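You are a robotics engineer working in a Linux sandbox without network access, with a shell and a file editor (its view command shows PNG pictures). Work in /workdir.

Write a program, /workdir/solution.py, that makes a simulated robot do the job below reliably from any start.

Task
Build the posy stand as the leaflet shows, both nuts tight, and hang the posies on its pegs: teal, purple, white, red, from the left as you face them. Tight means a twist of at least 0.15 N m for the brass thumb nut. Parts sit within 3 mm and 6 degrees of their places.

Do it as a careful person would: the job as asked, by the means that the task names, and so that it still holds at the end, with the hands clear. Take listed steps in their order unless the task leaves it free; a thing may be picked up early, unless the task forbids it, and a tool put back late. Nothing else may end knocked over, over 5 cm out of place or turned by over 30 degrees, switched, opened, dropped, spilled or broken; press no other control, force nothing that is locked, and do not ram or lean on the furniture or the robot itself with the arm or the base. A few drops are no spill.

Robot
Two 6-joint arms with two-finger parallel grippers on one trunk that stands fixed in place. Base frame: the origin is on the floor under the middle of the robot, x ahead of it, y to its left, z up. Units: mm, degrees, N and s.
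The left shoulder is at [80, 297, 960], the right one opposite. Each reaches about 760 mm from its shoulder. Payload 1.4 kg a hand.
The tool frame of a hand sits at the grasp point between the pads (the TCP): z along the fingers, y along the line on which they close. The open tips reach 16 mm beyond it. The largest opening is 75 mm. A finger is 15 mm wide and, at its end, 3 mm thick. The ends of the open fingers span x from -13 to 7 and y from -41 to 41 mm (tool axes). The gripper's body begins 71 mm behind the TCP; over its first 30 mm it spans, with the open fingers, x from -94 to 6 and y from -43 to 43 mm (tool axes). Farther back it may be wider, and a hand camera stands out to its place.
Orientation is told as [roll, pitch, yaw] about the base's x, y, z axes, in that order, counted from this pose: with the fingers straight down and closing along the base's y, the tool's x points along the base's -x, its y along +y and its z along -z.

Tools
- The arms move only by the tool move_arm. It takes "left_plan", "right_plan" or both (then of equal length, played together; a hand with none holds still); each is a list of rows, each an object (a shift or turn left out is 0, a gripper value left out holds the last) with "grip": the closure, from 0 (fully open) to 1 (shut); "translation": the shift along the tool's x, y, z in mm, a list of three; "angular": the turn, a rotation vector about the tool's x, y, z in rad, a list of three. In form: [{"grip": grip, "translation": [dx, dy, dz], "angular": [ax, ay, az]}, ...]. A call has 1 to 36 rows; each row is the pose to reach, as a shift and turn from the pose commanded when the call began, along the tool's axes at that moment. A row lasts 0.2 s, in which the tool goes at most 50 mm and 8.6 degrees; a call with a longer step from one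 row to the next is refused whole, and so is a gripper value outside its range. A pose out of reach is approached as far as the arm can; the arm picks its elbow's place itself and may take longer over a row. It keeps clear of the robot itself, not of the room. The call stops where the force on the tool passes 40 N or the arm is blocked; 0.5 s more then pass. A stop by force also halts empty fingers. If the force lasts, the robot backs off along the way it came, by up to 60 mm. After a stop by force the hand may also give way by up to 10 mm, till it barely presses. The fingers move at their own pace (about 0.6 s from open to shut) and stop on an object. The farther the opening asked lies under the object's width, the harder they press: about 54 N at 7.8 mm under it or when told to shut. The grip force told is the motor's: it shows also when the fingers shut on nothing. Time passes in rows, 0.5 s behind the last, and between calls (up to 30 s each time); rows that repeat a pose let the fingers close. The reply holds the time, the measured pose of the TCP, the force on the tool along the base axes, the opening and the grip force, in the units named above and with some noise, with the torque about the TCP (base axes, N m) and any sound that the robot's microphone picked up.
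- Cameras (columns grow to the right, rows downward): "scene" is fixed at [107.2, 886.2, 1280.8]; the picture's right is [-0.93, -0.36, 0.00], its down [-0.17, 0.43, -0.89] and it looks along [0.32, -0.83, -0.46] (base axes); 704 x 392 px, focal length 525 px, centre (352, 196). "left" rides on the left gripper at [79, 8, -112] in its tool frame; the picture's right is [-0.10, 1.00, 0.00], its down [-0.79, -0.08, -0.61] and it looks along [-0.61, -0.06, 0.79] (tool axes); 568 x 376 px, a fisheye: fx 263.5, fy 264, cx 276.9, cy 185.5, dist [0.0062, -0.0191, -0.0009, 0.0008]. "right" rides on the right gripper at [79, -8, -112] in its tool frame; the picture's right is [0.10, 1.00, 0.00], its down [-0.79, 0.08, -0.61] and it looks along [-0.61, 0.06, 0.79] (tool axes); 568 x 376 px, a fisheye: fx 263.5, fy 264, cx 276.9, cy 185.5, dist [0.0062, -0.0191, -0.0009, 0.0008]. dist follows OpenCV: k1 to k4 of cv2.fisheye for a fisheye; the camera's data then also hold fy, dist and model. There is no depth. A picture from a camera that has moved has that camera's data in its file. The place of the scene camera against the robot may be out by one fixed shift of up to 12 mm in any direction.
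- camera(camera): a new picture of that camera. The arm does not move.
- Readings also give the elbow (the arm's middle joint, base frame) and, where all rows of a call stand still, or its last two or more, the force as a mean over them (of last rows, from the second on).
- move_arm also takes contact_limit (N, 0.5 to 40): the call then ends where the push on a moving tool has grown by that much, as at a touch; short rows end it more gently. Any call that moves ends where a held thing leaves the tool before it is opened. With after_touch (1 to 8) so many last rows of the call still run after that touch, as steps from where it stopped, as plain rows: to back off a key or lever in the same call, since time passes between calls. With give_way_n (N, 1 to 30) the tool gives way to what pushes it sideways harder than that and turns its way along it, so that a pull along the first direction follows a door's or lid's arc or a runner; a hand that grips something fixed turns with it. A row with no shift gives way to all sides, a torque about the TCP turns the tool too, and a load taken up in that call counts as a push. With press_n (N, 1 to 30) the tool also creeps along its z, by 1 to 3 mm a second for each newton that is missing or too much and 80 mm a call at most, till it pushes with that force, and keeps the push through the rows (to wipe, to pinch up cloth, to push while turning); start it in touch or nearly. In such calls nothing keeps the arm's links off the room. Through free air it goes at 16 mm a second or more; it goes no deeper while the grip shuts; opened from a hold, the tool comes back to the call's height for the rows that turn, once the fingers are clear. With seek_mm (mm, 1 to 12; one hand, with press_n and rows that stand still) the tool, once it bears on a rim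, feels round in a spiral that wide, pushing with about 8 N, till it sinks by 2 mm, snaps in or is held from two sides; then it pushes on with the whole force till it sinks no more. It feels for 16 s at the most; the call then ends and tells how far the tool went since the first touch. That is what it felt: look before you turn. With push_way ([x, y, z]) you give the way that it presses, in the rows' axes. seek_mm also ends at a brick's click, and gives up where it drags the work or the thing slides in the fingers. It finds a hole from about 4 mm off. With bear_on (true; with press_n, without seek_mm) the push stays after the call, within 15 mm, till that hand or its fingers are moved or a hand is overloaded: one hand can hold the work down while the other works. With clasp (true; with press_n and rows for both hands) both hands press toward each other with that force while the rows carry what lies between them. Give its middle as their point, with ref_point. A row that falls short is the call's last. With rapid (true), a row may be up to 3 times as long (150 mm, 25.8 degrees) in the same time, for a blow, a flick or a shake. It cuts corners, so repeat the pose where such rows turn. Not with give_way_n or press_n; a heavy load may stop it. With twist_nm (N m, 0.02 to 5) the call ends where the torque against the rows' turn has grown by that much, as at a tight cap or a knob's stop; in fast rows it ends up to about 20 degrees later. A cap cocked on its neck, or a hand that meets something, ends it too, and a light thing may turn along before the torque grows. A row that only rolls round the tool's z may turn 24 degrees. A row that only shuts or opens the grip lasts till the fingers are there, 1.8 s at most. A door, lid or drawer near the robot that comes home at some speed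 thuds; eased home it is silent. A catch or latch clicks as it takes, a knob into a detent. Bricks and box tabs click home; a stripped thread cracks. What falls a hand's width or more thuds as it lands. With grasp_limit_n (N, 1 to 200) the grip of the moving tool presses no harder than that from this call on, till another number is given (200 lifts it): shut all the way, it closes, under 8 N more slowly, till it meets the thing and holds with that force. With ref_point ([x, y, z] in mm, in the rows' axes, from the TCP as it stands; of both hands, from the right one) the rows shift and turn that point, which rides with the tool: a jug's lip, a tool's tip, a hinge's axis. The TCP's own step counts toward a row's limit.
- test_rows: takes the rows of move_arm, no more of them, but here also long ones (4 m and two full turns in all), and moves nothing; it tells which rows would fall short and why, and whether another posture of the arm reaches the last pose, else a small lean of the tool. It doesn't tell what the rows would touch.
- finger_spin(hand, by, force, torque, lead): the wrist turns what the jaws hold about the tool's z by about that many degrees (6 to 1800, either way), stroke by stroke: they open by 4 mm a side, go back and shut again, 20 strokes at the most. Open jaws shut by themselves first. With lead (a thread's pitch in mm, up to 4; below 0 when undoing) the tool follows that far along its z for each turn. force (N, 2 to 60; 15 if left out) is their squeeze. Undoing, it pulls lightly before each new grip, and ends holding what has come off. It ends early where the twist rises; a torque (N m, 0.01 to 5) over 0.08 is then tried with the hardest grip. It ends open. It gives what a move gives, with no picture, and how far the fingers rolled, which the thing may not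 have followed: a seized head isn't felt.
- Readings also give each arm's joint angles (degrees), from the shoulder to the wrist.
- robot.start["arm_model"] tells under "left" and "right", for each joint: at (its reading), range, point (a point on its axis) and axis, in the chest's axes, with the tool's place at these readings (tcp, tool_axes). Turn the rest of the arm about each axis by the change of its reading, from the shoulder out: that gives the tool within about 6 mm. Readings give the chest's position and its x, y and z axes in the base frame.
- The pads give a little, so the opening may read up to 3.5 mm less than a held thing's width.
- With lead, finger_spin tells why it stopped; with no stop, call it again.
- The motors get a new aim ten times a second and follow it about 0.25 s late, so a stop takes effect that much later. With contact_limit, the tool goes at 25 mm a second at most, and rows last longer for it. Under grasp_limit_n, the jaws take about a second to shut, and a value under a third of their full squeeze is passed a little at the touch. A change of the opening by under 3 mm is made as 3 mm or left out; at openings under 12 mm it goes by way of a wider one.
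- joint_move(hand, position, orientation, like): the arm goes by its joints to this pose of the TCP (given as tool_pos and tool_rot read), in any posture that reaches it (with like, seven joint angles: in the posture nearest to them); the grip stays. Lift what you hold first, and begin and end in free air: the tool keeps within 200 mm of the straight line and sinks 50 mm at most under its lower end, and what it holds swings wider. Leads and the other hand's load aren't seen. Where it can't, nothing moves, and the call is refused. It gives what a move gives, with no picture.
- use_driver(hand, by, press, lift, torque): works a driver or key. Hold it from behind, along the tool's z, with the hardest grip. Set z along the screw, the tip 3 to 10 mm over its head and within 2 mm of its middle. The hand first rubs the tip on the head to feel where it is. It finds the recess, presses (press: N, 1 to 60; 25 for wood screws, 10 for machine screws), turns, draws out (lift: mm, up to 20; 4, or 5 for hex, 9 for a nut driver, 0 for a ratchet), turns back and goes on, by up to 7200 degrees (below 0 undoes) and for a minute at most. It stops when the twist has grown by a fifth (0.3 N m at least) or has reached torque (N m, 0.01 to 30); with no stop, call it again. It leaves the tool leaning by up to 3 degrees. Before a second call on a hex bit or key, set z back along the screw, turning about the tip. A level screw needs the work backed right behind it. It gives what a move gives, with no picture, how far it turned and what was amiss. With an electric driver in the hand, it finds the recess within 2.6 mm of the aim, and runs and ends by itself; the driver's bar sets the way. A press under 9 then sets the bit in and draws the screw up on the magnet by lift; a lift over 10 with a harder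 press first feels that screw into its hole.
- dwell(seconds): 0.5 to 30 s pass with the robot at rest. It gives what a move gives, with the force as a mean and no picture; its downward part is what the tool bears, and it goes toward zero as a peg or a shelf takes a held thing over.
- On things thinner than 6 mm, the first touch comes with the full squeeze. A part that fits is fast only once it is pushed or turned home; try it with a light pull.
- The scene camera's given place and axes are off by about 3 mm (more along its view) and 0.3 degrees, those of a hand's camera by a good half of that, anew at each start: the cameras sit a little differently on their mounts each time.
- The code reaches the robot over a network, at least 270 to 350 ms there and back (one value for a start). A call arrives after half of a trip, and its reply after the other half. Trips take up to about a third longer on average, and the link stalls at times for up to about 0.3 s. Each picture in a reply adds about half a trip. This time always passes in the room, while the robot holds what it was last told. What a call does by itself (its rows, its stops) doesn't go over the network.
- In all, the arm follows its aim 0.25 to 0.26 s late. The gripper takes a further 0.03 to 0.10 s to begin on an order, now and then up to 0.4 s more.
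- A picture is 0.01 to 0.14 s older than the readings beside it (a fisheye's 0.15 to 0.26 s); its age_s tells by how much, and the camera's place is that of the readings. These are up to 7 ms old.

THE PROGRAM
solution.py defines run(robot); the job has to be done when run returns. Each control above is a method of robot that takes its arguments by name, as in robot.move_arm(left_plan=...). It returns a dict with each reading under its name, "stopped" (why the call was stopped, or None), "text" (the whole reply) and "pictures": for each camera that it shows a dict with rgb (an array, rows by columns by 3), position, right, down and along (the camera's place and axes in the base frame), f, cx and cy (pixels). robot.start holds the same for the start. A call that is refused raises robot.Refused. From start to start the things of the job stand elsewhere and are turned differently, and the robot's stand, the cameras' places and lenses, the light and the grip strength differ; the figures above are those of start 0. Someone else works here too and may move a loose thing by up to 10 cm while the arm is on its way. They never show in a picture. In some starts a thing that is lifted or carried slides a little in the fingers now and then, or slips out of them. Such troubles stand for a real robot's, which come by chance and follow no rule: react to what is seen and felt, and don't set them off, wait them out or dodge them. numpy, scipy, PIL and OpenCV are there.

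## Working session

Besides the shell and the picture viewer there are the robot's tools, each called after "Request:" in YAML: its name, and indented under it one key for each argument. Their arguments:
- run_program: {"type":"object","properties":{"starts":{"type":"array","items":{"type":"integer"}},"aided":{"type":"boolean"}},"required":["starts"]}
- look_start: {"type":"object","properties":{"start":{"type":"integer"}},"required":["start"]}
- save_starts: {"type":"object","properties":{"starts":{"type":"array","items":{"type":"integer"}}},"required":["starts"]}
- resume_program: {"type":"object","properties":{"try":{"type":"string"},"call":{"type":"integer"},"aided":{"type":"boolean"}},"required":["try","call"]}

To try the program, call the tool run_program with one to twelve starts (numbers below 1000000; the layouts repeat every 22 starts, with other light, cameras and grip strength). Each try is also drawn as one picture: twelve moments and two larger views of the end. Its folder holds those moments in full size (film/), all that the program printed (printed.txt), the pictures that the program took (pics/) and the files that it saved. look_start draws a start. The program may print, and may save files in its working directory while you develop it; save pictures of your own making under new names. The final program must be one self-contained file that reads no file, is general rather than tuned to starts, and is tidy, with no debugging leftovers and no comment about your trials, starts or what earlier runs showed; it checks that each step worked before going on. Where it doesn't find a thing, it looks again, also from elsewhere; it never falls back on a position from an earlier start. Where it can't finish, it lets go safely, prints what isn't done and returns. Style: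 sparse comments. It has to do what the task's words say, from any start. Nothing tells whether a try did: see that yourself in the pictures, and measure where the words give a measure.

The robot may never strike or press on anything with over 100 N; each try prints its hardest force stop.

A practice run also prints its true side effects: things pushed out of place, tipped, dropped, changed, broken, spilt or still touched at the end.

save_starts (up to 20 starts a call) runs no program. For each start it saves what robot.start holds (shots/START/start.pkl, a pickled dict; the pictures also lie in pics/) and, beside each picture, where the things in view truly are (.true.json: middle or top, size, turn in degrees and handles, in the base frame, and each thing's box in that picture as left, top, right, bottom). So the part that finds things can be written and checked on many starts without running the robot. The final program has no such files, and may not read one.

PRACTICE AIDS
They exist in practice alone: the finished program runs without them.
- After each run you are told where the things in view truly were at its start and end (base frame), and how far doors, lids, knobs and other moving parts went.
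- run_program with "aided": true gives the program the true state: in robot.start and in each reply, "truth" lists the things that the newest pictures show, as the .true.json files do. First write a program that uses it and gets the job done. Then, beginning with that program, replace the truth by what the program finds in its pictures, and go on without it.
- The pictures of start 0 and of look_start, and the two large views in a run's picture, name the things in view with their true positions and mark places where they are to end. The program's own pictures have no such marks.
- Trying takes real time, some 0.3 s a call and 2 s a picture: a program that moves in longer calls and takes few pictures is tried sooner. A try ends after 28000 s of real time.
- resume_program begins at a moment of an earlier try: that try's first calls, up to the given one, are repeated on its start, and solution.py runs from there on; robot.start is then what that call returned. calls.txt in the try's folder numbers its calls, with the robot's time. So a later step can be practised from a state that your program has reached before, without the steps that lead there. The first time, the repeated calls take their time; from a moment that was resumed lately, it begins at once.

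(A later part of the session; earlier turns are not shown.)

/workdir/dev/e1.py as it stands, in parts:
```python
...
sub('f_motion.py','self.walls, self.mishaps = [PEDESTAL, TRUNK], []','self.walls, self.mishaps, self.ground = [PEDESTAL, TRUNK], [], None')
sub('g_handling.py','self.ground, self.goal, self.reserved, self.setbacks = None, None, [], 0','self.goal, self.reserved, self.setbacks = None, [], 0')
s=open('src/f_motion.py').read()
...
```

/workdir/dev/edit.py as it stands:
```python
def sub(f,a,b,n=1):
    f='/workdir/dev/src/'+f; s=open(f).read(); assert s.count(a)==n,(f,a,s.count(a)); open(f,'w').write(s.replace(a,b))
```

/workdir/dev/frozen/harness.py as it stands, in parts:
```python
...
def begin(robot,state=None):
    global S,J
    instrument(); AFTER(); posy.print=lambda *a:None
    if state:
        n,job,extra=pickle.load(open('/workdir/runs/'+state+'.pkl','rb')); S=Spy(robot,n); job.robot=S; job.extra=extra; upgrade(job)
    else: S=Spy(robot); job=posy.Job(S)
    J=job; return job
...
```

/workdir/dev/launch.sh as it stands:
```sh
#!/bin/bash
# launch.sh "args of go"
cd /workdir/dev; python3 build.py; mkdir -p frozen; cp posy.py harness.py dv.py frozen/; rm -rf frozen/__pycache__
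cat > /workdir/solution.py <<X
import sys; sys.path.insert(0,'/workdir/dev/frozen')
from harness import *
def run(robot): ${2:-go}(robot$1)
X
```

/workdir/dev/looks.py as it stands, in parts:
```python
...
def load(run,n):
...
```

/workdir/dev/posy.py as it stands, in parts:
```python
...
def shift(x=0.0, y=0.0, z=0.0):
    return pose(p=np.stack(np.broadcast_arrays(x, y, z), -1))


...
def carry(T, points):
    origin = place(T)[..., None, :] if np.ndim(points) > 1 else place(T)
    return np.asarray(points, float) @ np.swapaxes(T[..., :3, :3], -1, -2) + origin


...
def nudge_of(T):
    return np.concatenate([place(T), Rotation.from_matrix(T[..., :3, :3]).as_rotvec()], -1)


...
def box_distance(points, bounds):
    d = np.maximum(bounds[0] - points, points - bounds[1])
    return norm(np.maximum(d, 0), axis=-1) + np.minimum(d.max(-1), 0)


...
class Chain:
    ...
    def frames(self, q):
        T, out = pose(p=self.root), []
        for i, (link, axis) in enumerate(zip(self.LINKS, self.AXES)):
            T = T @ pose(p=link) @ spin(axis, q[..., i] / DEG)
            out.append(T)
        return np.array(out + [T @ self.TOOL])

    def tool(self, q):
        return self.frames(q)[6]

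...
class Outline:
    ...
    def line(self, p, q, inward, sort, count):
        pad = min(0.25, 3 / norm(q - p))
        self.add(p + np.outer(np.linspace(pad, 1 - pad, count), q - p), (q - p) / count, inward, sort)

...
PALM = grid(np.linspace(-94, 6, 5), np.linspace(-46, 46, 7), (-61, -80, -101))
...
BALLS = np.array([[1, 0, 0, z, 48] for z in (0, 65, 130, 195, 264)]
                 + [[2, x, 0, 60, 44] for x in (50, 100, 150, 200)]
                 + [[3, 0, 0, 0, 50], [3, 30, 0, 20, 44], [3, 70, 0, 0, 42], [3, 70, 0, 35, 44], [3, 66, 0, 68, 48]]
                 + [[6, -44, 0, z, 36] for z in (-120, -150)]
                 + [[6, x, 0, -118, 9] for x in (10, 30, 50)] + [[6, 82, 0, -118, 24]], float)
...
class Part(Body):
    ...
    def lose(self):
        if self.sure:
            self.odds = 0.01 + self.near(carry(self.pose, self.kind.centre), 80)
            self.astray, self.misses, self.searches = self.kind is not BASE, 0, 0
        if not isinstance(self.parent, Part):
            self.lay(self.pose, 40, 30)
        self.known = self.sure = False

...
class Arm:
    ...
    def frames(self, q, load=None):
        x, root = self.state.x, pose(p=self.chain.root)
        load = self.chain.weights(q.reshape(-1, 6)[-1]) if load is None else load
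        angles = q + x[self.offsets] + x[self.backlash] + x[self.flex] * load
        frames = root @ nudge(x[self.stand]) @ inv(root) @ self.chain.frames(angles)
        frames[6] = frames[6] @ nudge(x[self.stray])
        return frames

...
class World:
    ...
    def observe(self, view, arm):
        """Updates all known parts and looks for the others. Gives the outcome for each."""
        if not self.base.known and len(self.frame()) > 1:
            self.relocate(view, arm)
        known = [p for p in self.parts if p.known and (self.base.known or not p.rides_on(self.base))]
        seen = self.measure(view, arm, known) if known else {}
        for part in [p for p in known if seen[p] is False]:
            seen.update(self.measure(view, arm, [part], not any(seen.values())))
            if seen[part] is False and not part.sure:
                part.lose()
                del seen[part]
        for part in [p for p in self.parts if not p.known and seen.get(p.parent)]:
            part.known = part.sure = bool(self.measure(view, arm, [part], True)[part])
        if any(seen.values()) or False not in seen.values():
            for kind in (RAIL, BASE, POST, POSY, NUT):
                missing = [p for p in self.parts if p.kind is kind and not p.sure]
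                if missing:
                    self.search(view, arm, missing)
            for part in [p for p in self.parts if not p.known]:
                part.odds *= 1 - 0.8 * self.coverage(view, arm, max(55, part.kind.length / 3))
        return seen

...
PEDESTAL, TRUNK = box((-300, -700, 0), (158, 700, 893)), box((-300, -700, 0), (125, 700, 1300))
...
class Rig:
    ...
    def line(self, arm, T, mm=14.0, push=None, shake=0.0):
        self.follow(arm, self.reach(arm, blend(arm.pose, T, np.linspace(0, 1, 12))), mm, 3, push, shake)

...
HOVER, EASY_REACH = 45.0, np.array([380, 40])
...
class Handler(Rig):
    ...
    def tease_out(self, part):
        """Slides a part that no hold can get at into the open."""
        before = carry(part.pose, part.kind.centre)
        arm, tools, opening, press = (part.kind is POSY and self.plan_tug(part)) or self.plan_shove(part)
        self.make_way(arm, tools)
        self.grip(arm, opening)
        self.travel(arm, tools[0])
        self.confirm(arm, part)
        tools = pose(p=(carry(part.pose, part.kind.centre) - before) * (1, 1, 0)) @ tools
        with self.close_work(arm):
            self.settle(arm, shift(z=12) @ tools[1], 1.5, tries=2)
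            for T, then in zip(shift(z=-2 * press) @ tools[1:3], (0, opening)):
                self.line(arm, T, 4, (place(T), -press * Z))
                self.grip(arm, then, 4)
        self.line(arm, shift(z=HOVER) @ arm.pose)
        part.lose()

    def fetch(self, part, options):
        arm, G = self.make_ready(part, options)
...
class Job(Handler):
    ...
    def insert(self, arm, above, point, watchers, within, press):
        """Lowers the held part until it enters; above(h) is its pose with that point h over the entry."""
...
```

```bash
cd /workdir/dev; cat src/a_geometry.py | sed -n '60,183p'; cat src/d_filter.py | sed -n '95,201p'
```

```text
def nudge_of(T):
    return np.concatenate([place(T), Rotation.from_matrix(T[..., :3, :3]).as_rotvec()], -1)


def twists(T):
    """Maps small motions in the frame T to twists about the world's origin."""
    A = np.zeros((6, 6))
    A[:3, :3] = A[3:, 3:] = T[:3, :3]
    A[:3, 3:] = np.cross(place(T), T[:3, :3].T).T
    return A


def blend(A, B, shares):
    return A @ nudge(np.multiply.outer(shares, nudge_of(inv(A) @ B)))


def gap(A, B):
    """Distance and angle in degrees between two poses."""
    d = nudge_of(inv(A) @ B)
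    return norm(d[..., :3], axis=-1), norm(d[..., 3:], axis=-1) / DEG


def yaw_of(T):
    return np.arctan2(T[..., 1, 0], T[..., 0, 0]) / DEG


def wrap(degrees, period=360.0):
    return (degrees + period / 2) % period - period / 2


def hand_pose(p, yaw=0.0, pitch=0.0, roll=0.0):
    return pose(p=p) @ spin(Z, yaw) @ spin(Y, pitch) @ spin(X, roll) @ spin(Y, 180)


def scatter(mm, degrees):
    return np.r_[np.broadcast_to(mm, 3), np.broadcast_to(degrees, 3) * DEG]


def grid(*axes):
    return np.stack(np.meshgrid(*axes, indexing="ij"), -1).reshape(-1, len(axes)).astype(float)


def box(lo, hi):
    return np.array([lo, hi], float)


def corners(bounds):
    return grid(*bounds.T)


def lattice(bounds):
    return grid(*(np.linspace(lo, hi, 2 + int((hi - lo) / 18)) for lo, hi in bounds.T))


def box_distance(points, bounds):
    d = np.maximum(bounds[0] - points, points - bounds[1])
    return norm(np.maximum(d, 0), axis=-1) + np.minimum(d.max(-1), 0)


def crosses(starts, ends, bounds, grow=0.0):
    step = ends - starts
    step = np.where(np.abs(step) < 1e-9, 1e-9, step)
    a, b = (bounds[0] - grow - starts) / step, (bounds[1] + grow - starts) / step
    enter, leave = np.minimum(a, b).max(-1), np.maximum(a, b).min(-1)
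    return (enter < leave) & (leave > 0) & (enter < 1)


class Chain:
    """Kinematics of one arm: base yaw, shoulder, elbow, wrist pitch, wrist yaw, roll."""
    LINKS = np.array([[0, 0, 0], [20, 0, 0], [0, 0, 264], [245, 0, 60], [74, 0, 0], [0, 0, 0]], float)
    AXES = np.array([Z, Y, Y, Y, Z, X])
    TOOL = shift(166.25, 0, -44) @ spin(Y, 90)
    LOW = np.array([-140, -88, -64, -88, -88, -118]) * DEG
    HIGH = np.array([140, 118, 85, 88, 88, 118]) * DEG
    MASSES = ((1, (0, 0, 132), 1.4), (2, (122, 0, 30), 1.0), (3, (37, 0, 0), 0.45),
              (4, (36, 0, 0), 0.4), (6, (-40, 0, -90), 0.7))
    STIFFNESS = np.array([80, 80, 80, 10, 10, 10]) * 1e3

    def __init__(self, root):
        self.root = np.array(root, float)

    def frames(self, q):
        T, out = pose(p=self.root), []
        for i, (link, axis) in enumerate(zip(self.LINKS, self.AXES)):
            T = T @ pose(p=link) @ spin(axis, q[..., i] / DEG)
            out.append(T)
        return np.array(out + [T @ self.TOOL])

    def tool(self, q):
        return self.frames(q)[6]

    def screws(self, frames):
        axes = np.einsum("nij,nj->ni", frames[:6, :3, :3], self.AXES)
        return np.r_[np.cross(place(frames[:6]), axes).T, axes.T]

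    def torques(self, frames, point, force):
        return self.screws(frames).T @ np.r_[force, np.cross(point, force)]

    def weights(self, q):
        """Gravity's torque on each joint in N m."""
        frames = self.frames(q)
        return sum(self.torques(frames, carry(frames[link], p), -9.81e-3 * kg * Z) * (np.arange(6) <= link)
                   for link, p, kg in self.MASSES)

    def solve(self, T, offsets=0.0):
        """Joint angles for a tool pose, and the room to the nearest limit in degrees."""
        w = carry(T, (-44, 0, -166.25)) - self.root
        yaw = np.arctan2(w[..., 1], w[..., 0])
        R = spin(Z, -yaw / DEG) @ T
        dip = np.arctan2(-R[..., 2, 2], R[..., 0, 2])
        bend = np.arcsin(np.clip(R[..., 1, 2], -1, 1))
        s, c = np.sin(dip), np.cos(dip)
        roll = np.arctan2(s * R[..., 0, 1] + c * R[..., 2, 1], -s * R[..., 0, 0] - c * R[..., 2, 0])
        r, h = np.hypot(w[..., 0], w[..., 1]) - 20 - 74 * c, w[..., 2] + 74 * s
        upper, fore, d = 264.0, np.hypot(245, 60), np.hypot(r, h)
        at_shoulder = np.arccos(np.clip((upper ** 2 + d * d - fore ** 2) / (2 * upper * d), -1, 1))
        at_elbow = np.arccos(np.clip((upper ** 2 + fore ** 2 - d * d) / (2 * upper * fore), -1, 1))
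        shoulder = np.arctan2(r, h) - at_shoulder
        elbow = np.pi / 2 - at_elbow + np.arctan2(60, 245)
        q = np.stack([yaw, shoulder, elbow, dip - shoulder - elbow, bend, roll], -1) - offsets
        room = np.minimum(q - self.LOW, self.HIGH - q).min(-1) / DEG
        return q, np.minimum(room, (upper + fore - 4 - d) / 2)
        if self.sure:
            self.odds = 0.01 + self.near(carry(self.pose, self.kind.centre), 80)
            self.astray, self.misses, self.searches = self.kind is not BASE, 0, 0
        if not isinstance(self.parent, Part):
            self.lay(self.pose, 40, 30)
        self.known = self.sure = False

    def lay(self, T, mm, degrees):
        """Starts afresh from a place on the table."""
        height, tilt = (0.8, 2.0) if self.kind is POSY else (0.15, 0.1)
        self.reset(None, lying(self.kind, T), scatter((mm, mm, height), (tilt, tilt, degrees)))
        self.known = True

    def take_up(self, T):
        if self.astray:
            self.reset(None, T, scatter(15, 10))
            self.known = True
        else:
            self.lay(T, 40, 15)


def upset(kind, T):
    return kind in (RAIL, NUT) and T[2, 2] < 0.75


def level(kind, T):
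    """Maps motions about the part's centre, along the axes in which T is given, to its own frame."""
    return twists(pose(T[:3, :3].T, kind.centre))


def lying(kind, T):
    return shift(T[0, 3], T[1, 3], TABLE + kind.rest) @ spin(Z, yaw_of(T))


def camera_pose(picture):
    u, _, v = np.linalg.svd(np.array([picture["right"], picture["down"], picture["along"]]).T)
    return pose(u @ v, picture["position"])


class Arm:
    """Where an arm truly is: its readings, corrected by the calibration in the filter."""
    STRAY, BACKLASH = scatter(0.7, 0.13), np.array([0.07, 0.015, 0.015, 0.03, 0.06, 0.06]) * DEG

    def __init__(self, state, name, side, start):
        self.state, self.name, self.side, self.chain = state, name, side, Chain((60, 300 * side, 960))
        self.offsets = state.add(np.array([2, 2, 2, 2.5, 2.5, 2.5]) * DEG, np.array([0, 1.3, 0, 0, 0, 0]) * DEG)
        self.flex = state.add(np.array([1e-3, 0.03, 0.03, 0.25, 0.3, 0.4]) * DEG,
                              np.array([0, 0.035, 0.01, 0.4, 0.6, 0.3]) * DEG)
        self.stand = state.add(scatter((7, 4, 4), (0.4, 0.7, 0.1)), scatter(0, (0, -1.3, 0)))
        self.stray, self.backlash = state.add(self.STRAY), state.add(self.BACKLASH)
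        self.aim = self.reading(start)
        self.q, self.opening, self.held = self.chain.solve(self.aim)[0], start[name + "_gripper_width"], None
        self.bias, self.twist = np.zeros(6), 0.0
        self.camera = Body(state, self, np.eye(4), scatter(1.5, 0.2))

    def reading(self, reply):
        return hand_pose(reply[self.name + "_tool_pos"], *reply[self.name + "_tool_rot"][::-1])

    def follow(self, T, driven):
        q = self.chain.solve(T)[0]
        if driven:
            for block, deviation, keep in ((self.stray, self.STRAY, np.exp(-norm(q - self.q) / 0.6 - 0.015)),
                                           (self.backlash, self.BACKLASH, 0.5)):
                self.state.loosen(block, deviation * np.sqrt(1 - keep ** 2), keep)
        self.q = q

    def frames(self, q, load=None):
        x, root = self.state.x, pose(p=self.chain.root)
        load = self.chain.weights(q.reshape(-1, 6)[-1]) if load is None else load
        angles = q + x[self.offsets] + x[self.backlash] + x[self.flex] * load
        frames = root @ nudge(x[self.stand]) @ inv(root) @ self.chain.frames(angles)
        frames[6] = frames[6] @ nudge(x[self.stray])
        return frames

    def locate(self):
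        load = self.chain.weights(self.q)
        frames, H = self.frames(self.q, load), np.zeros((6, len(self.state.x)))
        H[:, self.offsets] = H[:, self.backlash] = self.chain.screws(frames)
        H[:, self.flex] = H[:, self.offsets] * load
        H[:, self.stand], H[:, self.stray] = twists(pose(p=self.chain.root)), twists(frames[6])
        return frames[6], H

    @property
    def pose(self):
        return self.frames(self.q)[6]

    def joints(self, T):
        """The joint readings at which the tool truly is at T, and the room to the limits."""
        guess = T
        for _ in range(3):
            q = self.chain.solve(guess)[0]
            guess = self.chain.tool(q) @ inv(self.frames(q)[6]) @ T
        q, room = self.chain.solve(guess)
        return q, np.where(norm(place(self.frames(q)[6] - T), axis=-1) < 3, room, -9)

    def room(self, T):
        """A quick guess of that room."""
        x, root = self.state.x, pose(p=self.chain.root)
        return self.chain.solve(root @ inv(root @ nudge(x[self.stand])) @ T, x[self.offsets])[1]

    def pieces(self):
        """Convex clouds of points that cover the arm."""
        frames = self.frames(self.q)
        hand = [finger(s, self.opening, part) for s in (-1, 1) for part in (FINGER[:4], FINGER[3:])] + [PALM]
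        ball = unit(grid(*[(-1, 0, 1)] * 3))
        return ([carry(frames[6], cloud) for cloud in hand],
                [carry(frames[int(b[0])], b[1:4] + b[4] * ball) for b in BALLS])
```

```bash
cd /workdir/dev; export OMP_NUM_THREADS=1 OPENBLAS_NUM_THREADS=1; cat >> harness.py <<'E'

def why(robot,run,look,call):
    import looks
    job=begin(robot); job.world=looks.load(run,look)[0]
    M=pickle.load(open(f'/workdir/runs/{run}/motion.pkl','rb')); n,name,q0,c0,path,q1,held=[m for m in M if m[0]==call][0]
    arm=getattr(job.world,name); arm.aim=arm.chain.tool(c0)
    rows=[{"translation": d[:3].tolist(), "angular": d[3:].tolist()} for d in nudge_of(inv(arm.aim) @ arm.chain.tool(path))]
    print(robot.start['text'][:900])
    print(np.round([r['translation']+r['angular'] for r in rows],2))
    print('TEST',robot.test_rows(**{name+'_plan':rows})['text'][:900])
    print('MOVE',robot.move_arm(**{name+'_plan':rows})['text'][:1200])
E
./launch.sh ",'067_start342',998,1005" why
```

```text
(no output)
```

Request:
resume_program:
  try: "067_start342"
  call: 1003

```text
start 342: the program ran to its end; ended at 3145 s after 2 calls; force stops 0; side effects: none; picture: runs/069_start342/film.png
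truly, at the start (base frame, mm): stand base middle [470.0, 95.0, 753.0], turned -99.0 degrees; square post middle [528.0, 312.0, 751.0], turned -93.0 degrees; square post middle [517.0, 411.0, 751.0], turned -71.0 degrees; peg rail middle [317.0, 127.0, 751.0], turned -82.0 degrees; teal posy middle [479.0, -207.0, 751.0], turned -105.0 degrees; purple posy middle [242.0, -205.0, 751.0], turned -74.0 degrees; white posy middle [299.0, -81.0, 751.0], turned -93.0 degrees; red posy middle [458.0, -115.0, 751.0], turned -92.0 degrees; brass thumb nut middle [236.0, 8.0, 747.0], turned -171.0 degrees; brass thumb nut middle [191.0, 56.0, 747.0], turned 111.0 degrees; red berry cluster middle [472.0, 567.0, 766.0], turned 169.0 degrees; teal succulent middle [550.0, 567.0, 765.0], turned -117.0 degrees
truly, at the end (base frame, mm): stand base middle [458.0, 84.0, 753.0], turned -90.0 degrees; square post middle [458.0, 219.0, 860.0], turned 89.0 degrees; square post middle [460.0, -51.0, 860.0], turned -92.0 degrees; peg rail middle [442.0, 85.0, 952.0], turned -90.0 degrees; teal posy middle [432.0, 175.0, 894.0], turned -90.0 degrees; purple posy middle [445.0, 115.0, 891.0], turned -92.0 degrees; white posy middle [366.0, -149.0, 751.0], turned -134.0 degrees; red posy middle [389.0, -206.0, 751.0], turned -128.0 degrees; brass thumb nut middle [459.0, -51.0, 970.0], turned 66.0 degrees; brass thumb nut middle [458.0, 219.0, 970.0], turned 48.0 degrees; red berry cluster middle [472.0, 567.0, 766.0], turned 169.0 degrees; cream rose middle [472.0, 643.0, 766.0], turned 132.0 degrees; teal succulent middle [550.0, 567.0, 765.0], turned -117.0 degrees; posy stand leaflet middle [759.0, -27.0, 873.0], turned -109.0 degrees; drilled board middle [550.0, 605.0, 749.0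], turned -90.0 degrees
t: 3143.1
left_tool_pos: [253.6, 389.7, 1009.6]
left_tool_rot: [1.7, -6.0, 20.3]
left_contact_force: [0.0, 0.1, -0.1]
left_mean force: [0.32, 0.03, -0.09]
left_ft_torque: [0.02, 0.02, 0.03]
left_gripper_width: 0.0
left_grasp_force: 45.2
left_joint angles: [-23.2, -8.4, 0.0, 104.9, 77.4, 91.4, -2.9]
left_elbow: [43.0, 293.1, 1221.1]
right_tool_pos: [315.3, -110.4, 755.1]
right_tool_rot: [0.1, -44.9, -22.7]
right_contact_force: [0.4, -0.6, 0.5]
right_mean force: [0.41, -0.39, 0.3]
right_ft_torque: [-0.01, 0.0, -0.01]
right_gripper_width: 70.0
right_grasp_force: 0.0
right_joint angles: [51.8, 27.1, 0.0, 137.1, 0.7, 132.8, 68.5]
right_elbow: [147.0, -190.1, 1195.1]
right joints allow a turn about the tool's z of: [40.0, 0.0]
chest position: [-0.1, 0.1, 960.0]
chest axes: [[1.0, 0.0, 0.0], [0.0, 1.0, 0.0], [0.0, 0.0, 1.0]]
[[ -1.9   -0.03  -1.67   0.    -0.     0.  ]
 [ -6.99   0.14  -6.07  -0.    -0.     0.  ]
 [-13.88   0.36 -12.02  -0.    -0.     0.  ]
 [-21.29   0.59 -18.43  -0.    -0.     0.  ]
 [-28.02   0.8  -24.26  -0.    -0.01   0.  ]
 [-32.92   0.95 -28.5   -0.    -0.01   0.  ]
 [-34.82   0.99 -30.14  -0.    -0.01   0.  ]
 [-34.82   0.99 -30.14  -0.    -0.01   0.  ]]
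TEST right hand would fall short: row 2, 3, 4, 5, 6, 7, 8 (row 2: the arm would meet the robot's body; short by 10.0 mm and 0.0 degrees; no clear posture reaches the last pose from here; it does with the tool turned by [-10.0, 4.0, -11.0] degrees about the base axes)
MOVE t: 3144.7
left_tool_pos: [253.6, 389.7, 1009.6]
left_tool_rot: [1.7, -6.0, 20.3]
left_contact_force: [-0.9, 0.2, 0.4]
left_ft_torque: [0.01, 0.0, 0.01]
left_gripper_width: 0.0
left_grasp_force: 44.9
left_joint angles: [-23.2, -8.4, 0.0, 104.9, 77.4, 91.4, -2.9]
left_elbow: [43.0, 293.1, 1221.1]
right_tool_pos: [315.3, -110.4, 755.1]
right_tool_rot: [0.1, -44.9, -22.7]
right_contact_force: [-0.1, 0.1, -1.5]
right_ft_torque: [-0.02, -0.01, 0.0]
right_gripper_width: 70.0
right_grasp_force: 0.0
right_joint angles: [51.8, 27.1, 0.0, 137.1, 0.7, 132.8, 68.5]
right_elbow: [147.0, -190.1, 1195.1]
right hand out of reach, approached as far as the arm can: row 1 (row 1: the arm would meet the robot's body; short by 3.0 mm and 0.0 degrees)
right joints allow a turn about the tool's z of: [40.0, 0.0]
chest position: [-0.1, 0.1, 960.0]
chest axes: [[1.0, 0.0, 0.0], [0.0, 1.0, 0.0], [0.0, 0.0, 1.0]]
```

```bash
cd /workdir/dev; export OMP_NUM_THREADS=1 OPENBLAS_NUM_THREADS=1; python3 - <<'E'
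from edit import sub
sub('g_handling.py','''        self.line(arm, shift(z=HOVER) @ arm.pose)
        part.lose()

    def fetch''','''        part.lose()
        self.line(arm, shift(z=HOVER) @ arm.pose)

    def fetch''')
E
python3 - <<'E'
import pickle,numpy as np,sys
sys.path.insert(0,'/workdir/dev')
from posy import *
import looks
np.set_printoptions(precision=0,suppress=True)
M=pickle.load(open('/workdir/runs/067_start342/motion.pkl','rb'))
arm=looks.load('067_start342',998)[0].right
q=[m for m in M if m[0]==1005][0][2]
F=arm.chain.frames(q)
for b in BALLS: 
    p=carry(F[int(b[0])],b[1:4]); print(b,p,'ped',box_distance(p,PEDESTAL)-b[4],'trunk',box_distance(p,TRUNK)-b[4])
print(carry(F[6],PALM).min(0),carry(F[6],PALM).max(0))
E
./launch.sh ",most=3" drops
```

```text
[ 1.  0.  0.  0. 48.] [  72. -284.  960.] ped 19.0 trunk -100.60150967259338
[ 1.  0.  0. 65. 48.] [  91. -261. 1018.] ped 76.85371716657642 trunk -82.2330363066541
[  1.   0.   0. 130.  48.] [ 109. -238. 1076.] ped 134.70743433315283 trunk -63.86456294071482
[  1.   0.   0. 195.  48.] [ 128. -215. 1134.] ped 192.56115149972948 trunk -45.49608957477554
[  1.   0.   0. 264.  48.] [ 147. -190. 1195.] ped 253.97509741501835 trunk -25.997248617086143
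[ 2. 50.  0. 60. 44.] [ 191. -134. 1163.] ped 228.05034768929352 trunk 22.18217836861075
[  2. 100.   0.  60.  44.] [ 200. -123. 1115.] ped 181.72986974256568 trunk 30.54573883145875
[  2. 150.   0.  60.  44.] [ 208. -113. 1067.] ped 136.75515707915005 trunk 38.90929929430672
[  2. 200.   0.  60.  44.] [ 216. -102. 1019.] ped 94.44403139176185 trunk 47.27285975715472
[ 3.  0.  0.  0. 50.] [224. -93. 975.] ped 55.332851715722896 trunk 48.800064173717914
[ 3. 30.  0. 20. 44.] [241. -71. 952.] ped 57.247181540577785 trunk 71.62504355754248
[ 3. 70.  0.  0. 42.] [235. -78. 908.] ped 36.51712254632642 trunk 68.13242338286031
[ 3. 70.  0. 35. 44.] [256. -52. 917.] ped 56.9282466271944 trunk 87.0768678976965
[ 3. 66.  0. 68. 48.] [275. -28. 929.] ped 74.67078307214247 trunk 102.17692362830536
[   6.  -44.    0. -120.   36.] [266. -90. 871.] ped 71.92878700709389 trunk 104.92878700709389
[   6.  -44.    0. -150.   36.] [246. -82. 892.] ped 52.37280847248587 trunk 85.37280847248587
[   6.   10.    0. -118.    9.] [232. -76. 832.] ped 64.94511295807382 trunk 97.94511295807382
[   6.   30.    0. -118.    9.] [219. -70. 817.] ped 51.87570334647114 trunk 84.87570334647114
[   6.   50.    0. -118.    9.] [206. -65. 803.] ped 38.80629373486846 trunk 71.80629373486846
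[   6.   82.    0. -118.   24.] [185. -56. 781.] ped 2.895238356304162 trunk 35.89523835630416
[ 228. -162.  794.] [355. -39. 893.]
```

Request:
run_program:
  starts: [346,347,348,349,350,351,352,353,354,355,356,357]
  aided: true

```text
start 346: the program ran to its end; ended at 2571 s after 831 calls; force stops 0; side effects: none; picture: runs/070_start346/film.png
truly, at the start (base frame, mm): stand base middle [605.0, 49.0, 753.0], turned -86.0 degrees; square post middle [533.0, 255.0, 751.0], turned -90.0 degrees; square post middle [597.0, 346.0, 751.0], turned -80.0 degrees; peg rail middle [417.0, 49.0, 751.0], turned -97.0 degrees; teal posy middle [552.0, -255.0, 751.0], turned -107.0 degrees; purple posy middle [359.0, -269.0, 751.0], turned -76.0 degrees; white posy middle [356.0, -164.0, 751.0], turned -81.0 degrees; red posy middle [514.0, -167.0, 751.0], turned -90.0 degrees; brass thumb nut middle [329.0, 39.0, 747.0], turned -133.0 degrees; brass thumb nut middle [334.0, -10.0, 747.0], turned 83.0 degrees
truly, at the end (base frame, mm): stand base middle [477.0, 36.0, 753.0], turned -97.0 degrees; square post middle [492.0, 170.0, 861.0], turned -9.0 degrees; square post middle [461.0, -97.0, 861.0], turned -99.0 degrees; peg rail middle [459.0, 38.0, 952.0], turned -96.0 degrees; teal posy middle [460.0, 129.0, 894.0], turned -97.0 degrees; purple posy middle [457.0, 69.0, 893.0], turned -97.0 degrees; white posy middle [445.0, 10.0, 894.0], turned -95.0 degrees; red posy middle [440.0, -50.0, 894.0], turned -95.0 degrees; brass thumb nut middle [492.0, 170.0, 970.0], turned -140.0 degrees; brass thumb nut middle [461.0, -97.0, 970.0], turned 105.0 degrees; red berry cluster middle [572.0, 517.0, 766.0], turned 169.0 degrees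; cream rose middle [572.0, 593.0, 766.0], turned 132.0 degrees
[55 172] INJECT post at [567.  19. 909.]
[56 173] SETBACK in plant_post : the post slipped out
[79 256] INJECT post at [517. 327. 809.]
[80 257] SETBACK in put_down : the post slipped out
[137 407] INJECT post at [536.  85. 859.]
[138 409] SETBACK in put_down : the post slipped out
[202 606] SETBACK in confirm : the rail isn't where it was
[830 2564] DONE
[831 2570] END cpu 244

start 347: the program ran to its end; ended at 2835 s after 952 calls; force stops 0; side effects: none; picture: runs/070_start347/film.png
truly, at the start (base frame, mm): stand base middle [667.0, 61.0, 753.0], turned 86.0 degrees; square post middle [578.0, 270.0, 751.0], turned -86.0 degrees; square post middle [620.0, 362.0, 751.0], turned -98.0 degrees; peg rail middle [540.0, 32.0, 751.0], turned -94.0 degrees; teal posy middle [546.0, -245.0, 751.0], turned -86.0 degrees; purple posy middle [360.0, -237.0, 751.0], turned -87.0 degrees; white posy middle [336.0, -115.0, 751.0], turned -83.0 degrees; red posy middle [564.0, -168.0, 751.0], turned -87.0 degrees; brass thumb nut middle [404.0, 175.0, 747.0], turned -145.0 degrees; brass thumb nut middle [363.0, 31.0, 747.0], turned 77.0 degrees; red berry cluster middle [572.0, 517.0, 766.0], turned 169.0 degrees
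truly, at the end (base frame, mm): stand base middle [474.0, 70.0, 753.0], turned -78.0 degrees; square post middle [446.0, 201.0, 860.0], turned 99.0 degrees; square post middle [502.0, -62.0, 860.0], turned 99.0 degrees; peg rail middle [457.0, 67.0, 952.0], turned -78.0 degrees; teal posy middle [441.0, 155.0, 891.0], turned -77.0 degrees; purple posy middle [441.0, 94.0, 894.0], turned -78.0 degrees; white posy middle [459.0, 36.0, 893.0], turned -79.0 degrees; red posy middle [470.0, -23.0, 893.0], turned -77.0 degrees; brass thumb nut middle [446.0, 201.0, 970.0], turned -70.0 degrees; brass thumb nut middle [502.0, -62.0, 970.0], turned 86.0 degrees; red berry cluster middle [572.0, 517.0, 766.0], turned 169.0 degrees; cream rose middle [572.0, 593.0, 766.0], turned 132.0 degrees
[101 294] INJECT post at [586. 328. 869.]
[102 296] SETBACK in plant_post : the post slipped out
[248 727] INJECT rail at [354. 210. 833.]
[249 728] SETBACK in fit_rail : the rail slipped out
[498 1474] INJECT nut at [ 442.  231. 1024.]
[499 1475] SETBACK in start_nut : the nut slipped out
[950 2825] DONE
[952 2835] END cpu 266

start 348: the program ran to its end; ended at 2501 s after 827 calls; force stops 0; side effects: none; picture: runs/070_start348/film.png
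truly, at the start (base frame, mm): stand base middle [579.0, 115.0, 753.0], turned -111.0 degrees; square post middle [581.0, 317.0, 751.0], turned -90.0 degrees; square post middle [526.0, 370.0, 751.0], turned -94.0 degrees; peg rail middle [398.0, 78.0, 751.0], turned -100.0 degrees; teal posy middle [562.0, -209.0, 751.0], turned -73.0 degrees; purple posy middle [325.0, -199.0, 751.0], turned -104.0 degrees; white posy middle [334.0, -120.0, 751.0], turned -90.0 degrees; red posy middle [538.0, -107.0, 751.0], turned -81.0 degrees; brass thumb nut middle [257.0, 176.0, 747.0], turned -73.0 degrees; brass thumb nut middle [258.0, -19.0, 747.0], turned 124.0 degrees; red berry cluster middle [522.0, 567.0, 766.0], turned 169.0 degrees
truly, at the end (base frame, mm): stand base middle [474.0, 86.0, 753.0], turned -85.0 degrees; square post middle [486.0, -48.0, 860.0], turned -88.0 degrees; square post middle [462.0, 220.0, 861.0], turned 92.0 degrees; peg rail middle [457.0, 85.0, 952.0], turned -85.0 degrees; teal posy middle [441.0, 174.0, 893.0], turned -86.0 degrees; purple posy middle [443.0, 114.0, 894.0], turned -85.0 degrees; white posy middle [454.0, 55.0, 893.0], turned -87.0 degrees; red posy middle [455.0, -6.0, 893.0], turned -84.0 degrees; brass thumb nut middle [462.0, 220.0, 970.0], turned -40.0 degrees; brass thumb nut middle [486.0, -48.0, 970.0], turned 23.0 degrees; red berry cluster middle [522.0, 567.0, 766.0], turned 169.0 degrees; cream rose middle [522.0, 643.0, 766.0], turned 132.0 degrees
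[42 134] INJECT post at [454. 358. 813.]
[43 136] SETBACK in put_down : the post slipped out
[58 177] SETBACK in plant_post : out of the left arm's reach
[73 220] INJECT post at [517. 166. 875.]
[74 222] SETBACK in plant_post : the post slipped out
[105 316] INJECT post at [351. 138. 827.]
[106 317] SETBACK in plant_post : the post slipped out
[826 2493] DONE
[827 2500] END cpu 228

start 349: the program ran to its end; ended at 2626 s after 852 calls; force stops 0; side effects: none; picture: runs/070_start349/film.png
truly, at the start (base frame, mm): stand base middle [584.0, 104.0, 753.0], turned -68.0 degrees; square post middle [559.0, 309.0, 751.0], turned -88.0 degrees; square post middle [532.0, 407.0, 751.0], turned -70.0 degrees; peg rail middle [390.0, 84.0, 751.0], turned -97.0 degrees; teal posy middle [617.0, -196.0, 751.0], turned -97.0 degrees; purple posy middle [383.0, -218.0, 751.0], turned -73.0 degrees; white posy middle [315.0, -125.0, 751.0], turned -95.0 degrees; red posy middle [569.0, -116.0, 751.0], turned -91.0 degrees; brass thumb nut middle [280.0, 180.0, 747.0], turned 57.0 degrees; brass thumb nut middle [239.0, -44.0, 747.0], turned 54.0 degrees; red berry cluster middle [522.0, 567.0, 766.0], turned 169.0 degrees
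truly, at the end (base frame, mm): stand base middle [474.0, 78.0, 753.0], turned -92.0 degrees; square post middle [468.0, -57.0, 860.0], turned 175.0 degrees; square post middle [479.0, 212.0, 860.0], turned 175.0 degrees; peg rail middle [456.0, 79.0, 952.0], turned -92.0 degrees; teal posy middle [454.0, 169.0, 893.0], turned -93.0 degrees; purple posy middle [449.0, 109.0, 893.0], turned -92.0 degrees; white posy middle [445.0, 49.0, 894.0], turned -93.0 degrees; red posy middle [441.0, -10.0, 894.0], turned -93.0 degrees; brass thumb nut middle [479.0, 212.0, 970.0], turned 121.0 degrees; brass thumb nut middle [468.0, -57.0, 970.0], turned -70.0 degrees; red berry cluster middle [522.0, 567.0, 766.0], turned 169.0 degrees; cream rose middle [522.0, 643.0, 766.0], turned 132.0 degrees; teal succulent middle [600.0, 567.0, 765.0], turned -117.0 degrees
[37 116] SETBACK in confirm : the post isn't where it was
[66 200] INJECT post at [368. 269. 816.]
[67 202] SETBACK in plant_post : the post slipped out
[112 325] INJECT post at [482. 370. 797.]
[113 326] SETBACK in put_down : the post slipped out
[757 2320] INJECT white at [ 349. -125.  879.]
[758 2321] SETBACK in hang : the white slipped out
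[851 2620] DONE
[852 2626] END cpu 241

start 350: the program ran to its end; ended at 2179 s after 710 calls; force stops 0; side effects: none; picture: runs/070_start350/film.png
truly, at the start (base frame, mm): stand base middle [558.0, 1.0, 753.0], turned -94.0 degrees; square post middle [536.0, 207.0, 751.0], turned -83.0 degrees; square post middle [441.0, 315.0, 751.0], turned -116.0 degrees; peg rail middle [385.0, -1.0, 751.0], turned -79.0 degrees; teal posy middle [449.0, -300.0, 751.0], turned -81.0 degrees; purple posy middle [238.0, -306.0, 751.0], turned -102.0 degrees; white posy middle [280.0, -215.0, 751.0], turned -86.0 degrees; red posy middle [464.0, -212.0, 751.0], turned -92.0 degrees; brass thumb nut middle [285.0, -20.0, 747.0], turned 148.0 degrees; brass thumb nut middle [246.0, -117.0, 747.0], turned 9.0 degrees; red berry cluster middle [472.0, 467.0, 766.0], turned 169.0 degrees; cream rose middle [472.0, 543.0, 766.0], turned 132.0 degrees; teal succulent middle [550.0, 467.0, 765.0], turned -117.0 degrees; cream rose middle [550.0, 543.0, 766.0], turned -154.0 degrees; drilled board middle [550.0, 505.0, 749.0], turned -90.0 degrees; pine cone middle [628.0, 543.0, 770.0], turned -80.0 degrees
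truly, at the end (base frame, mm): stand base middle [468.0, 82.0, 753.0], turned -86.0 degrees; square post middle [459.0, 216.0, 861.0], turned -178.0 degrees; square post middle [478.0, -52.0, 861.0], turned -88.0 degrees; peg rail middle [451.0, 81.0, 952.0], turned -86.0 degrees; teal posy middle [443.0, 171.0, 892.0], turned -84.0 degrees; purple posy middle [442.0, 111.0, 893.0], turned -86.0 degrees; white posy middle [445.0, 51.0, 893.0], turned -87.0 degrees; red posy middle [448.0, -9.0, 894.0], turned -84.0 degrees; brass thumb nut middle [459.0, 216.0, 970.0], turned 83.0 degrees; brass thumb nut middle [478.0, -52.0, 970.0], turned -92.0 degrees; red berry cluster middle [472.0, 467.0, 766.0], turned 169.0 degrees; cream rose middle [472.0, 543.0, 766.0], turned 132.0 degrees; teal succulent middle [550.0, 467.0, 765.0], turned -117.0 degrees; cream rose middle [550.0, 543.0, 766.0], turned -154.0 degrees; drilled board middle [550.0, 505.0, 749.0], turned -90.0 degrees
[91 265] INJECT post at [452. 161. 835.]
[92 266] SETBACK in plant_post : the post slipped out
[109 330] INJECT post at [452. 192. 807.]
[110 331] SETBACK in plant_post : the post slipped out
[186 563] INJECT rail at [293. 153. 874.]
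[187 564] SETBACK in fit_rail : the rail slipped out
[709 2171] DONE
[710 2179] END cpu 200

start 351: the program ran to its end; ended at 2527 s after 831 calls; force stops 0; side effects: none; picture: runs/070_start351/film.png
truly, at the start (base frame, mm): stand base middle [591.0, 84.0, 753.0], turned -55.0 degrees; square post middle [588.0, 310.0, 751.0], turned -92.0 degrees; square post middle [460.0, 379.0, 751.0], turned -104.0 degrees; peg rail middle [387.0, 172.0, 751.0], turned -94.0 degrees; teal posy middle [573.0, -204.0, 751.0], turned -101.0 degrees; purple posy middle [369.0, -205.0, 751.0], turned -73.0 degrees; white posy middle [309.0, -53.0, 751.0], turned -71.0 degrees; red posy middle [504.0, -120.0, 751.0], turned -90.0 degrees; brass thumb nut middle [241.0, 195.0, 747.0], turned 68.0 degrees; brass thumb nut middle [277.0, 77.0, 747.0], turned -71.0 degrees
truly, at the end (base frame, mm): stand base middle [463.0, 73.0, 753.0], turned -82.0 degrees; square post middle [482.0, -60.0, 860.0], turned -84.0 degrees; square post middle [444.0, 206.0, 860.0], turned -84.0 degrees; peg rail middle [446.0, 70.0, 952.0], turned -82.0 degrees; teal posy middle [425.0, 158.0, 893.0], turned -83.0 degrees; purple posy middle [431.0, 98.0, 894.0], turned -83.0 degrees; white posy middle [443.0, 39.0, 893.0], turned -81.0 degrees; red posy middle [450.0, -20.0, 894.0], turned -83.0 degrees; brass thumb nut middle [444.0, 206.0, 970.0], turned 98.0 degrees; brass thumb nut middle [482.0, -60.0, 970.0], turned 157.0 degrees; red berry cluster middle [522.0, 567.0, 766.0], turned 169.0 degrees; cream rose middle [522.0, 643.0, 766.0], turned 132.0 degrees; teal succulent middle [600.0, 567.0, 765.0], turned -117.0 degrees
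[60 188] INJECT post at [631. 119. 895.]
[61 189] SETBACK in plant_post : the post slipped out
[77 236] INJECT post at [438. 385. 792.]
[78 238] SETBACK in put_down : the post slipped out
[110 326] INJECT post at [472. 250. 863.]
[111 327] SETBACK in plant_post : the post slipped out
[173 491] SETBACK in confirm : the post isn't where it was
[830 2520] DONE
[831 2527] END cpu 259

start 352: the program ran to its end; ended at 2917 s after 926 calls; force stops 0; side effects: none; picture: runs/070_start352/film.png
truly, at the start (base frame, mm): stand base middle [591.0, 94.0, 753.0], turned -112.0 degrees; square post middle [564.0, 312.0, 751.0], turned -92.0 degrees; square post middle [567.0, 411.0, 751.0], turned -85.0 degrees; peg rail middle [374.0, 285.0, 751.0], turned 84.0 degrees; teal posy middle [512.0, -221.0, 751.0], turned -103.0 degrees; purple posy middle [355.0, -191.0, 751.0], turned -90.0 degrees; white posy middle [301.0, -83.0, 751.0], turned -87.0 degrees; red posy middle [593.0, -115.0, 751.0], turned -93.0 degrees; brass thumb nut middle [248.0, 217.0, 747.0], turned 11.0 degrees; brass thumb nut middle [333.0, 9.0, 747.0], turned -55.0 degrees; red berry cluster middle [522.0, 567.0, 766.0], turned 169.0 degrees
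truly, at the end (base frame, mm): stand base middle [464.0, 79.0, 753.0], turned -87.0 degrees; square post middle [456.0, 213.0, 861.0], turned 1.0 degrees; square post middle [471.0, -56.0, 861.0], turned -89.0 degrees; peg rail middle [446.0, 78.0, 952.0], turned -87.0 degrees; teal posy middle [431.0, 167.0, 894.0], turned -86.0 degrees; purple posy middle [434.0, 107.0, 894.0], turned -88.0 degrees; white posy middle [438.0, 48.0, 894.0], turned -87.0 degrees; red posy middle [445.0, -12.0, 893.0], turned -87.0 degrees; brass thumb nut middle [456.0, 213.0, 970.0], turned -105.0 degrees; brass thumb nut middle [471.0, -55.0, 970.0], turned -95.0 degrees; red berry cluster middle [522.0, 567.0, 766.0], turned 169.0 degrees; cream rose middle [522.0, 643.0, 766.0], turned 132.0 degrees; teal succulent middle [600.0, 567.0, 765.0], turned -117.0 degrees
[60 201] INJECT post at [487. 100. 853.]
[61 203] SETBACK in plant_post : the post slipped out
[74 239] SETBACK in inspect : the base isn't where it was
[224 659] INJECT rail at [405. 343. 802.]
[225 661] SETBACK in fit_rail : the rail slipped out
[460 1401] INJECT nut at [345. 204. 982.]
[461 1402] SETBACK in start_nut : the nut slipped out
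[577 1752] SETBACK in start_nut : the nut slipped out
[924 2898] DONE
[926 2916] END cpu 332

start 353: the program ran to its end; ended at 2799 s after 918 calls; force stops 0; side effects: none; picture: runs/070_start353/film.png
truly, at the start (base frame, mm): stand base middle [490.0, -48.0, 753.0], turned -78.0 degrees; square post middle [444.0, 153.0, 751.0], turned -86.0 degrees; square post middle [541.0, 263.0, 751.0], turned -70.0 degrees; peg rail middle [315.0, -35.0, 751.0], turned -88.0 degrees; teal posy middle [469.0, -340.0, 751.0], turned -86.0 degrees; purple posy middle [292.0, -374.0, 751.0], turned -100.0 degrees; white posy middle [288.0, -268.0, 751.0], turned -86.0 degrees; red posy middle [508.0, -263.0, 751.0], turned -83.0 degrees; brass thumb nut middle [252.0, -126.0, 747.0], turned -176.0 degrees; brass thumb nut middle [184.0, -80.0, 747.0], turned -174.0 degrees
truly, at the end (base frame, mm): stand base middle [450.0, 34.0, 753.0], turned -89.0 degrees; square post middle [452.0, -101.0, 860.0], turned 89.0 degrees; square post middle [447.0, 169.0, 860.0], turned 178.0 degrees; peg rail middle [432.0, 33.0, 952.0], turned -89.0 degrees; teal posy middle [423.0, 123.0, 893.0], turned -88.0 degrees; purple posy middle [422.0, 63.0, 894.0], turned -90.0 degrees; white posy middle [424.0, 3.0, 894.0], turned -90.0 degrees; red posy middle [424.0, -57.0, 894.0], turned -89.0 degrees; brass thumb nut middle [447.0, 169.0, 970.0], turned -3.0 degrees; brass thumb nut middle [452.0, -101.0, 970.0], turned 154.0 degrees; red berry cluster middle [472.0, 417.0, 766.0], turned 169.0 degrees; teal succulent middle [550.0, 417.0, 765.0], turned -117.0 degrees; drilled board middle [550.0, 455.0, 749.0], turned -90.0 degrees; pine cone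 middle [628.0, 493.0, 770.0], turned -80.0 degrees
[61 183] INJECT post at [371. 255. 830.]
[62 185] SETBACK in plant_post : the post slipped out
[99 291] INJECT post at [422. 105. 839.]
[100 292] SETBACK in plant_post : the post slipped out
[251 696] INJECT nut at [ 290. -101.  836.]
[252 697] SETBACK in start_nut : the nut slipped out
[789 2399] SETBACK in pick : the purple slipped out
[916 2789] DONE
[918 2799] END cpu 304

start 354: the program ran to its end; ended at 2972 s after 945 calls; force stops 0; side effects: none; picture: runs/070_start354/film.png
truly, at the start (base frame, mm): stand base middle [617.0, -41.0, 753.0], turned 89.0 degrees; square post middle [566.0, 149.0, 751.0], turned -91.0 degrees; square post middle [620.0, 217.0, 751.0], turned -96.0 degrees; peg rail middle [367.0, -12.0, 751.0], turned -97.0 degrees; teal posy middle [538.0, -347.0, 751.0], turned -93.0 degrees; purple posy middle [302.0, -350.0, 751.0], turned -94.0 degrees; white posy middle [301.0, -245.0, 751.0], turned -111.0 degrees; red posy middle [478.0, -249.0, 751.0], turned -99.0 degrees; brass thumb nut middle [262.0, 7.0, 747.0], turned 135.0 degrees; brass thumb nut middle [284.0, -86.0, 747.0], turned 88.0 degrees
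truly, at the end (base frame, mm): stand base middle [472.0, 52.0, 753.0], turned -77.0 degrees; square post middle [442.0, 184.0, 860.0], turned 100.0 degrees; square post middle [501.0, -80.0, 860.0], turned 10.0 degrees; peg rail middle [454.0, 48.0, 952.0], turned -77.0 degrees; teal posy middle [424.0, 134.0, 894.0], turned -78.0 degrees; purple posy middle [444.0, 77.0, 892.0], turned -77.0 degrees; white posy middle [453.0, 17.0, 893.0], turned -78.0 degrees; red posy middle [467.0, -41.0, 893.0], turned -78.0 degrees; brass thumb nut middle [442.0, 184.0, 970.0], turned -163.0 degrees; brass thumb nut middle [501.0, -80.0, 970.0], turned 0.0 degrees; drilled board middle [600.0, 455.0, 749.0], turned -90.0 degrees
[43 137] SETBACK in confirm : the post isn't where it was
[125 381] INJECT post at [477. 235. 811.]
[126 383] SETBACK in plant_post : the post slipped out
[147 456] INJECT post at [491. 224. 835.]
[148 458] SETBACK in plant_post : the post slipped out
[276 856] INJECT rail at [ 364.  280. 1047.]
[277 857] SETBACK in fit_rail : the rail slipped out
[944 2966] DONE
[945 2972] END cpu 360

start 355: the program ran to its end; ended at 2534 s after 807 calls; force stops 0; side effects: none; picture: runs/070_start355/film.png
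truly, at the start (base frame, mm): stand base middle [579.0, 31.0, 753.0], turned -91.0 degrees; square post middle [650.0, 271.0, 751.0], turned -91.0 degrees; square post middle [498.0, 315.0, 751.0], turned -91.0 degrees; peg rail middle [477.0, 76.0, 751.0], turned -91.0 degrees; teal posy middle [544.0, -246.0, 751.0], turned -95.0 degrees; purple posy middle [375.0, -269.0, 751.0], turned -95.0 degrees; white posy middle [344.0, -112.0, 751.0], turned -94.0 degrees; red posy middle [554.0, -170.0, 751.0], turned -90.0 degrees; brass thumb nut middle [372.0, -39.0, 747.0], turned -100.0 degrees; brass thumb nut middle [315.0, -22.0, 747.0], turned 75.0 degrees
truly, at the end (base frame, mm): stand base middle [456.0, 69.0, 753.0], turned -93.0 degrees; square post middle [464.0, 204.0, 860.0], turned -96.0 degrees; square post middle [449.0, -65.0, 861.0], turned 174.0 degrees; peg rail middle [439.0, 70.0, 952.0], turned -93.0 degrees; teal posy middle [442.0, 160.0, 892.0], turned -93.0 degrees; purple posy middle [432.0, 100.0, 893.0], turned -92.0 degrees; white posy middle [427.0, 41.0, 894.0], turned -94.0 degrees; red posy middle [426.0, -19.0, 893.0], turned -92.0 degrees; brass thumb nut middle [449.0, -65.0, 970.0], turned -94.0 degrees; brass thumb nut middle [464.0, 204.0, 970.0], turned 88.0 degrees; red berry cluster middle [572.0, 517.0, 766.0], turned 169.0 degrees; cream rose middle [572.0, 593.0, 766.0], turned 132.0 degrees
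[44 152] SETBACK in confirm : the post isn't where it was
[75 242] SETBACK in plant_post : stopped in row 12 (left hand): the held thing left the tool; the commanded pose is now the measured one
[76 247] SETBACK in put_down : the post slipped out
[91 291] INJECT post at [463. 268. 838.]
[92 292] SETBACK in plant_post : the post slipped out
[135 418] INJECT post at [528. 273. 815.]
[136 419] SETBACK in put_down : the post slipped out
[215 652] SETBACK in pick : the rail slipped out
[806 2528] DONE
[807 2533] END cpu 270

start 356: the program ran to its end; ended at 2585 s after 826 calls; force stops 0; side effects: none; picture: runs/070_start356/film.png
truly, at the start (base frame, mm): stand base middle [557.0, -4.0, 753.0], turned -80.0 degrees; square post middle [498.0, 206.0, 751.0], turned -94.0 degrees; square post middle [545.0, 306.0, 751.0], turned -97.0 degrees; peg rail middle [407.0, 8.0, 751.0], turned -88.0 degrees; teal posy middle [504.0, -319.0, 751.0], turned -97.0 degrees; purple posy middle [300.0, -302.0, 751.0], turned -90.0 degrees; white posy middle [284.0, -224.0, 751.0], turned -86.0 degrees; red posy middle [559.0, -227.0, 751.0], turned -76.0 degrees; brass thumb nut middle [312.0, -12.0, 747.0], turned -15.0 degrees; brass thumb nut middle [242.0, -68.0, 747.0], turned -104.0 degrees
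truly, at the end (base frame, mm): stand base middle [452.0, 50.0, 753.0], turned -85.0 degrees; square post middle [463.0, -84.0, 860.0], turned -88.0 degrees; square post middle [442.0, 185.0, 860.0], turned 92.0 degrees; peg rail middle [436.0, 49.0, 952.0], turned -85.0 degrees; teal posy middle [425.0, 139.0, 892.0], turned -85.0 degrees; purple posy middle [427.0, 79.0, 893.0], turned -86.0 degrees; white posy middle [428.0, 19.0, 894.0], turned -86.0 degrees; red posy middle [434.0, -41.0, 894.0], turned -87.0 degrees; brass thumb nut middle [442.0, 185.0, 970.0], turned -24.0 degrees; brass thumb nut middle [463.0, -84.0, 970.0], turned 109.0 degrees; red berry cluster middle [522.0, 467.0, 766.0], turned 169.0 degrees; cream rose middle [522.0, 543.0, 766.0], turned 132.0 degrees; teal succulent middle [600.0, 467.0, 765.0], turned -117.0 degrees; cream rose middle [600.0, 543.0, 766.0], turned -154.0 degrees; drilled board middle [600.0, 505.0, 749.0], turned -90.0 degrees
[86 268] INJECT post at [495. 273. 808.]
[87 269] SETBACK in put_down : the post slipped out
[213 629] INJECT rail at [351.  64. 878.]
[214 630] SETBACK in fit_rail : the rail slipped out
[248 753] SETBACK in put_down : the left arm fell short
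[266 822] INJECT rail at [367. 152. 845.]
[267 823] SETBACK in put_down : the rail slipped out
[824 2575] DONE
[826 2585] END cpu 268

start 357: the program ran to its end; ended at 2652 s after 859 calls; force stops 0; side effects: none; picture: runs/070_start357/film.png
truly, at the start (base frame, mm): stand base middle [463.0, -5.0, 753.0], turned -85.0 degrees; square post middle [546.0, 209.0, 751.0], turned -92.0 degrees; square post middle [412.0, 290.0, 751.0], turned -85.0 degrees; peg rail middle [319.0, 58.0, 751.0], turned -100.0 degrees; teal posy middle [454.0, -310.0, 751.0], turned -102.0 degrees; purple posy middle [235.0, -329.0, 751.0], turned -82.0 degrees; white posy middle [276.0, -236.0, 751.0], turned -75.0 degrees; red posy middle [454.0, -220.0, 751.0], turned -90.0 degrees; brass thumb nut middle [227.0, 91.0, 747.0], turned -163.0 degrees; brass thumb nut middle [301.0, -138.0, 747.0], turned -38.0 degrees; posy stand leaflet middle [658.0, -71.0, 873.0], turned -88.0 degrees; red berry cluster middle [472.0, 467.0, 766.0], turned 169.0 degrees
truly, at the end (base frame, mm): stand base middle [462.0, -5.0, 753.0], turned -86.0 degrees; square post middle [452.0, 130.0, 860.0], turned -178.0 degrees; square post middle [473.0, -139.0, 861.0], turned -88.0 degrees; peg rail middle [445.0, -5.0, 952.0], turned -85.0 degrees; teal posy middle [428.0, 84.0, 894.0], turned -87.0 degrees; purple posy middle [433.0, 24.0, 894.0], turned -86.0 degrees; white posy middle [439.0, -36.0, 893.0], turned -86.0 degrees; red posy middle [441.0, -96.0, 894.0], turned -86.0 degrees; brass thumb nut middle [452.0, 130.0, 970.0], turned -105.0 degrees; brass thumb nut middle [473.0, -139.0, 970.0], turned -77.0 degrees; teal succulent middle [550.0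, 467.0, 765.0], turned -117.0 degrees; drilled board middle [550.0, 505.0, 749.0], turned -90.0 degrees
[208 591] INJECT nut at [301. -51. 917.]
[209 592] SETBACK in start_nut : the nut slipped out
[274 826] INJECT nut at [315.  -6. 817.]
[275 828] SETBACK in put_down : the nut slipped out
[302 932] INJECT nut at [ 446. -131. 1023.]
[303 934] SETBACK in start_nut : the nut slipped out
[858 2644] DONE
[859 2652] END cpu 254
```

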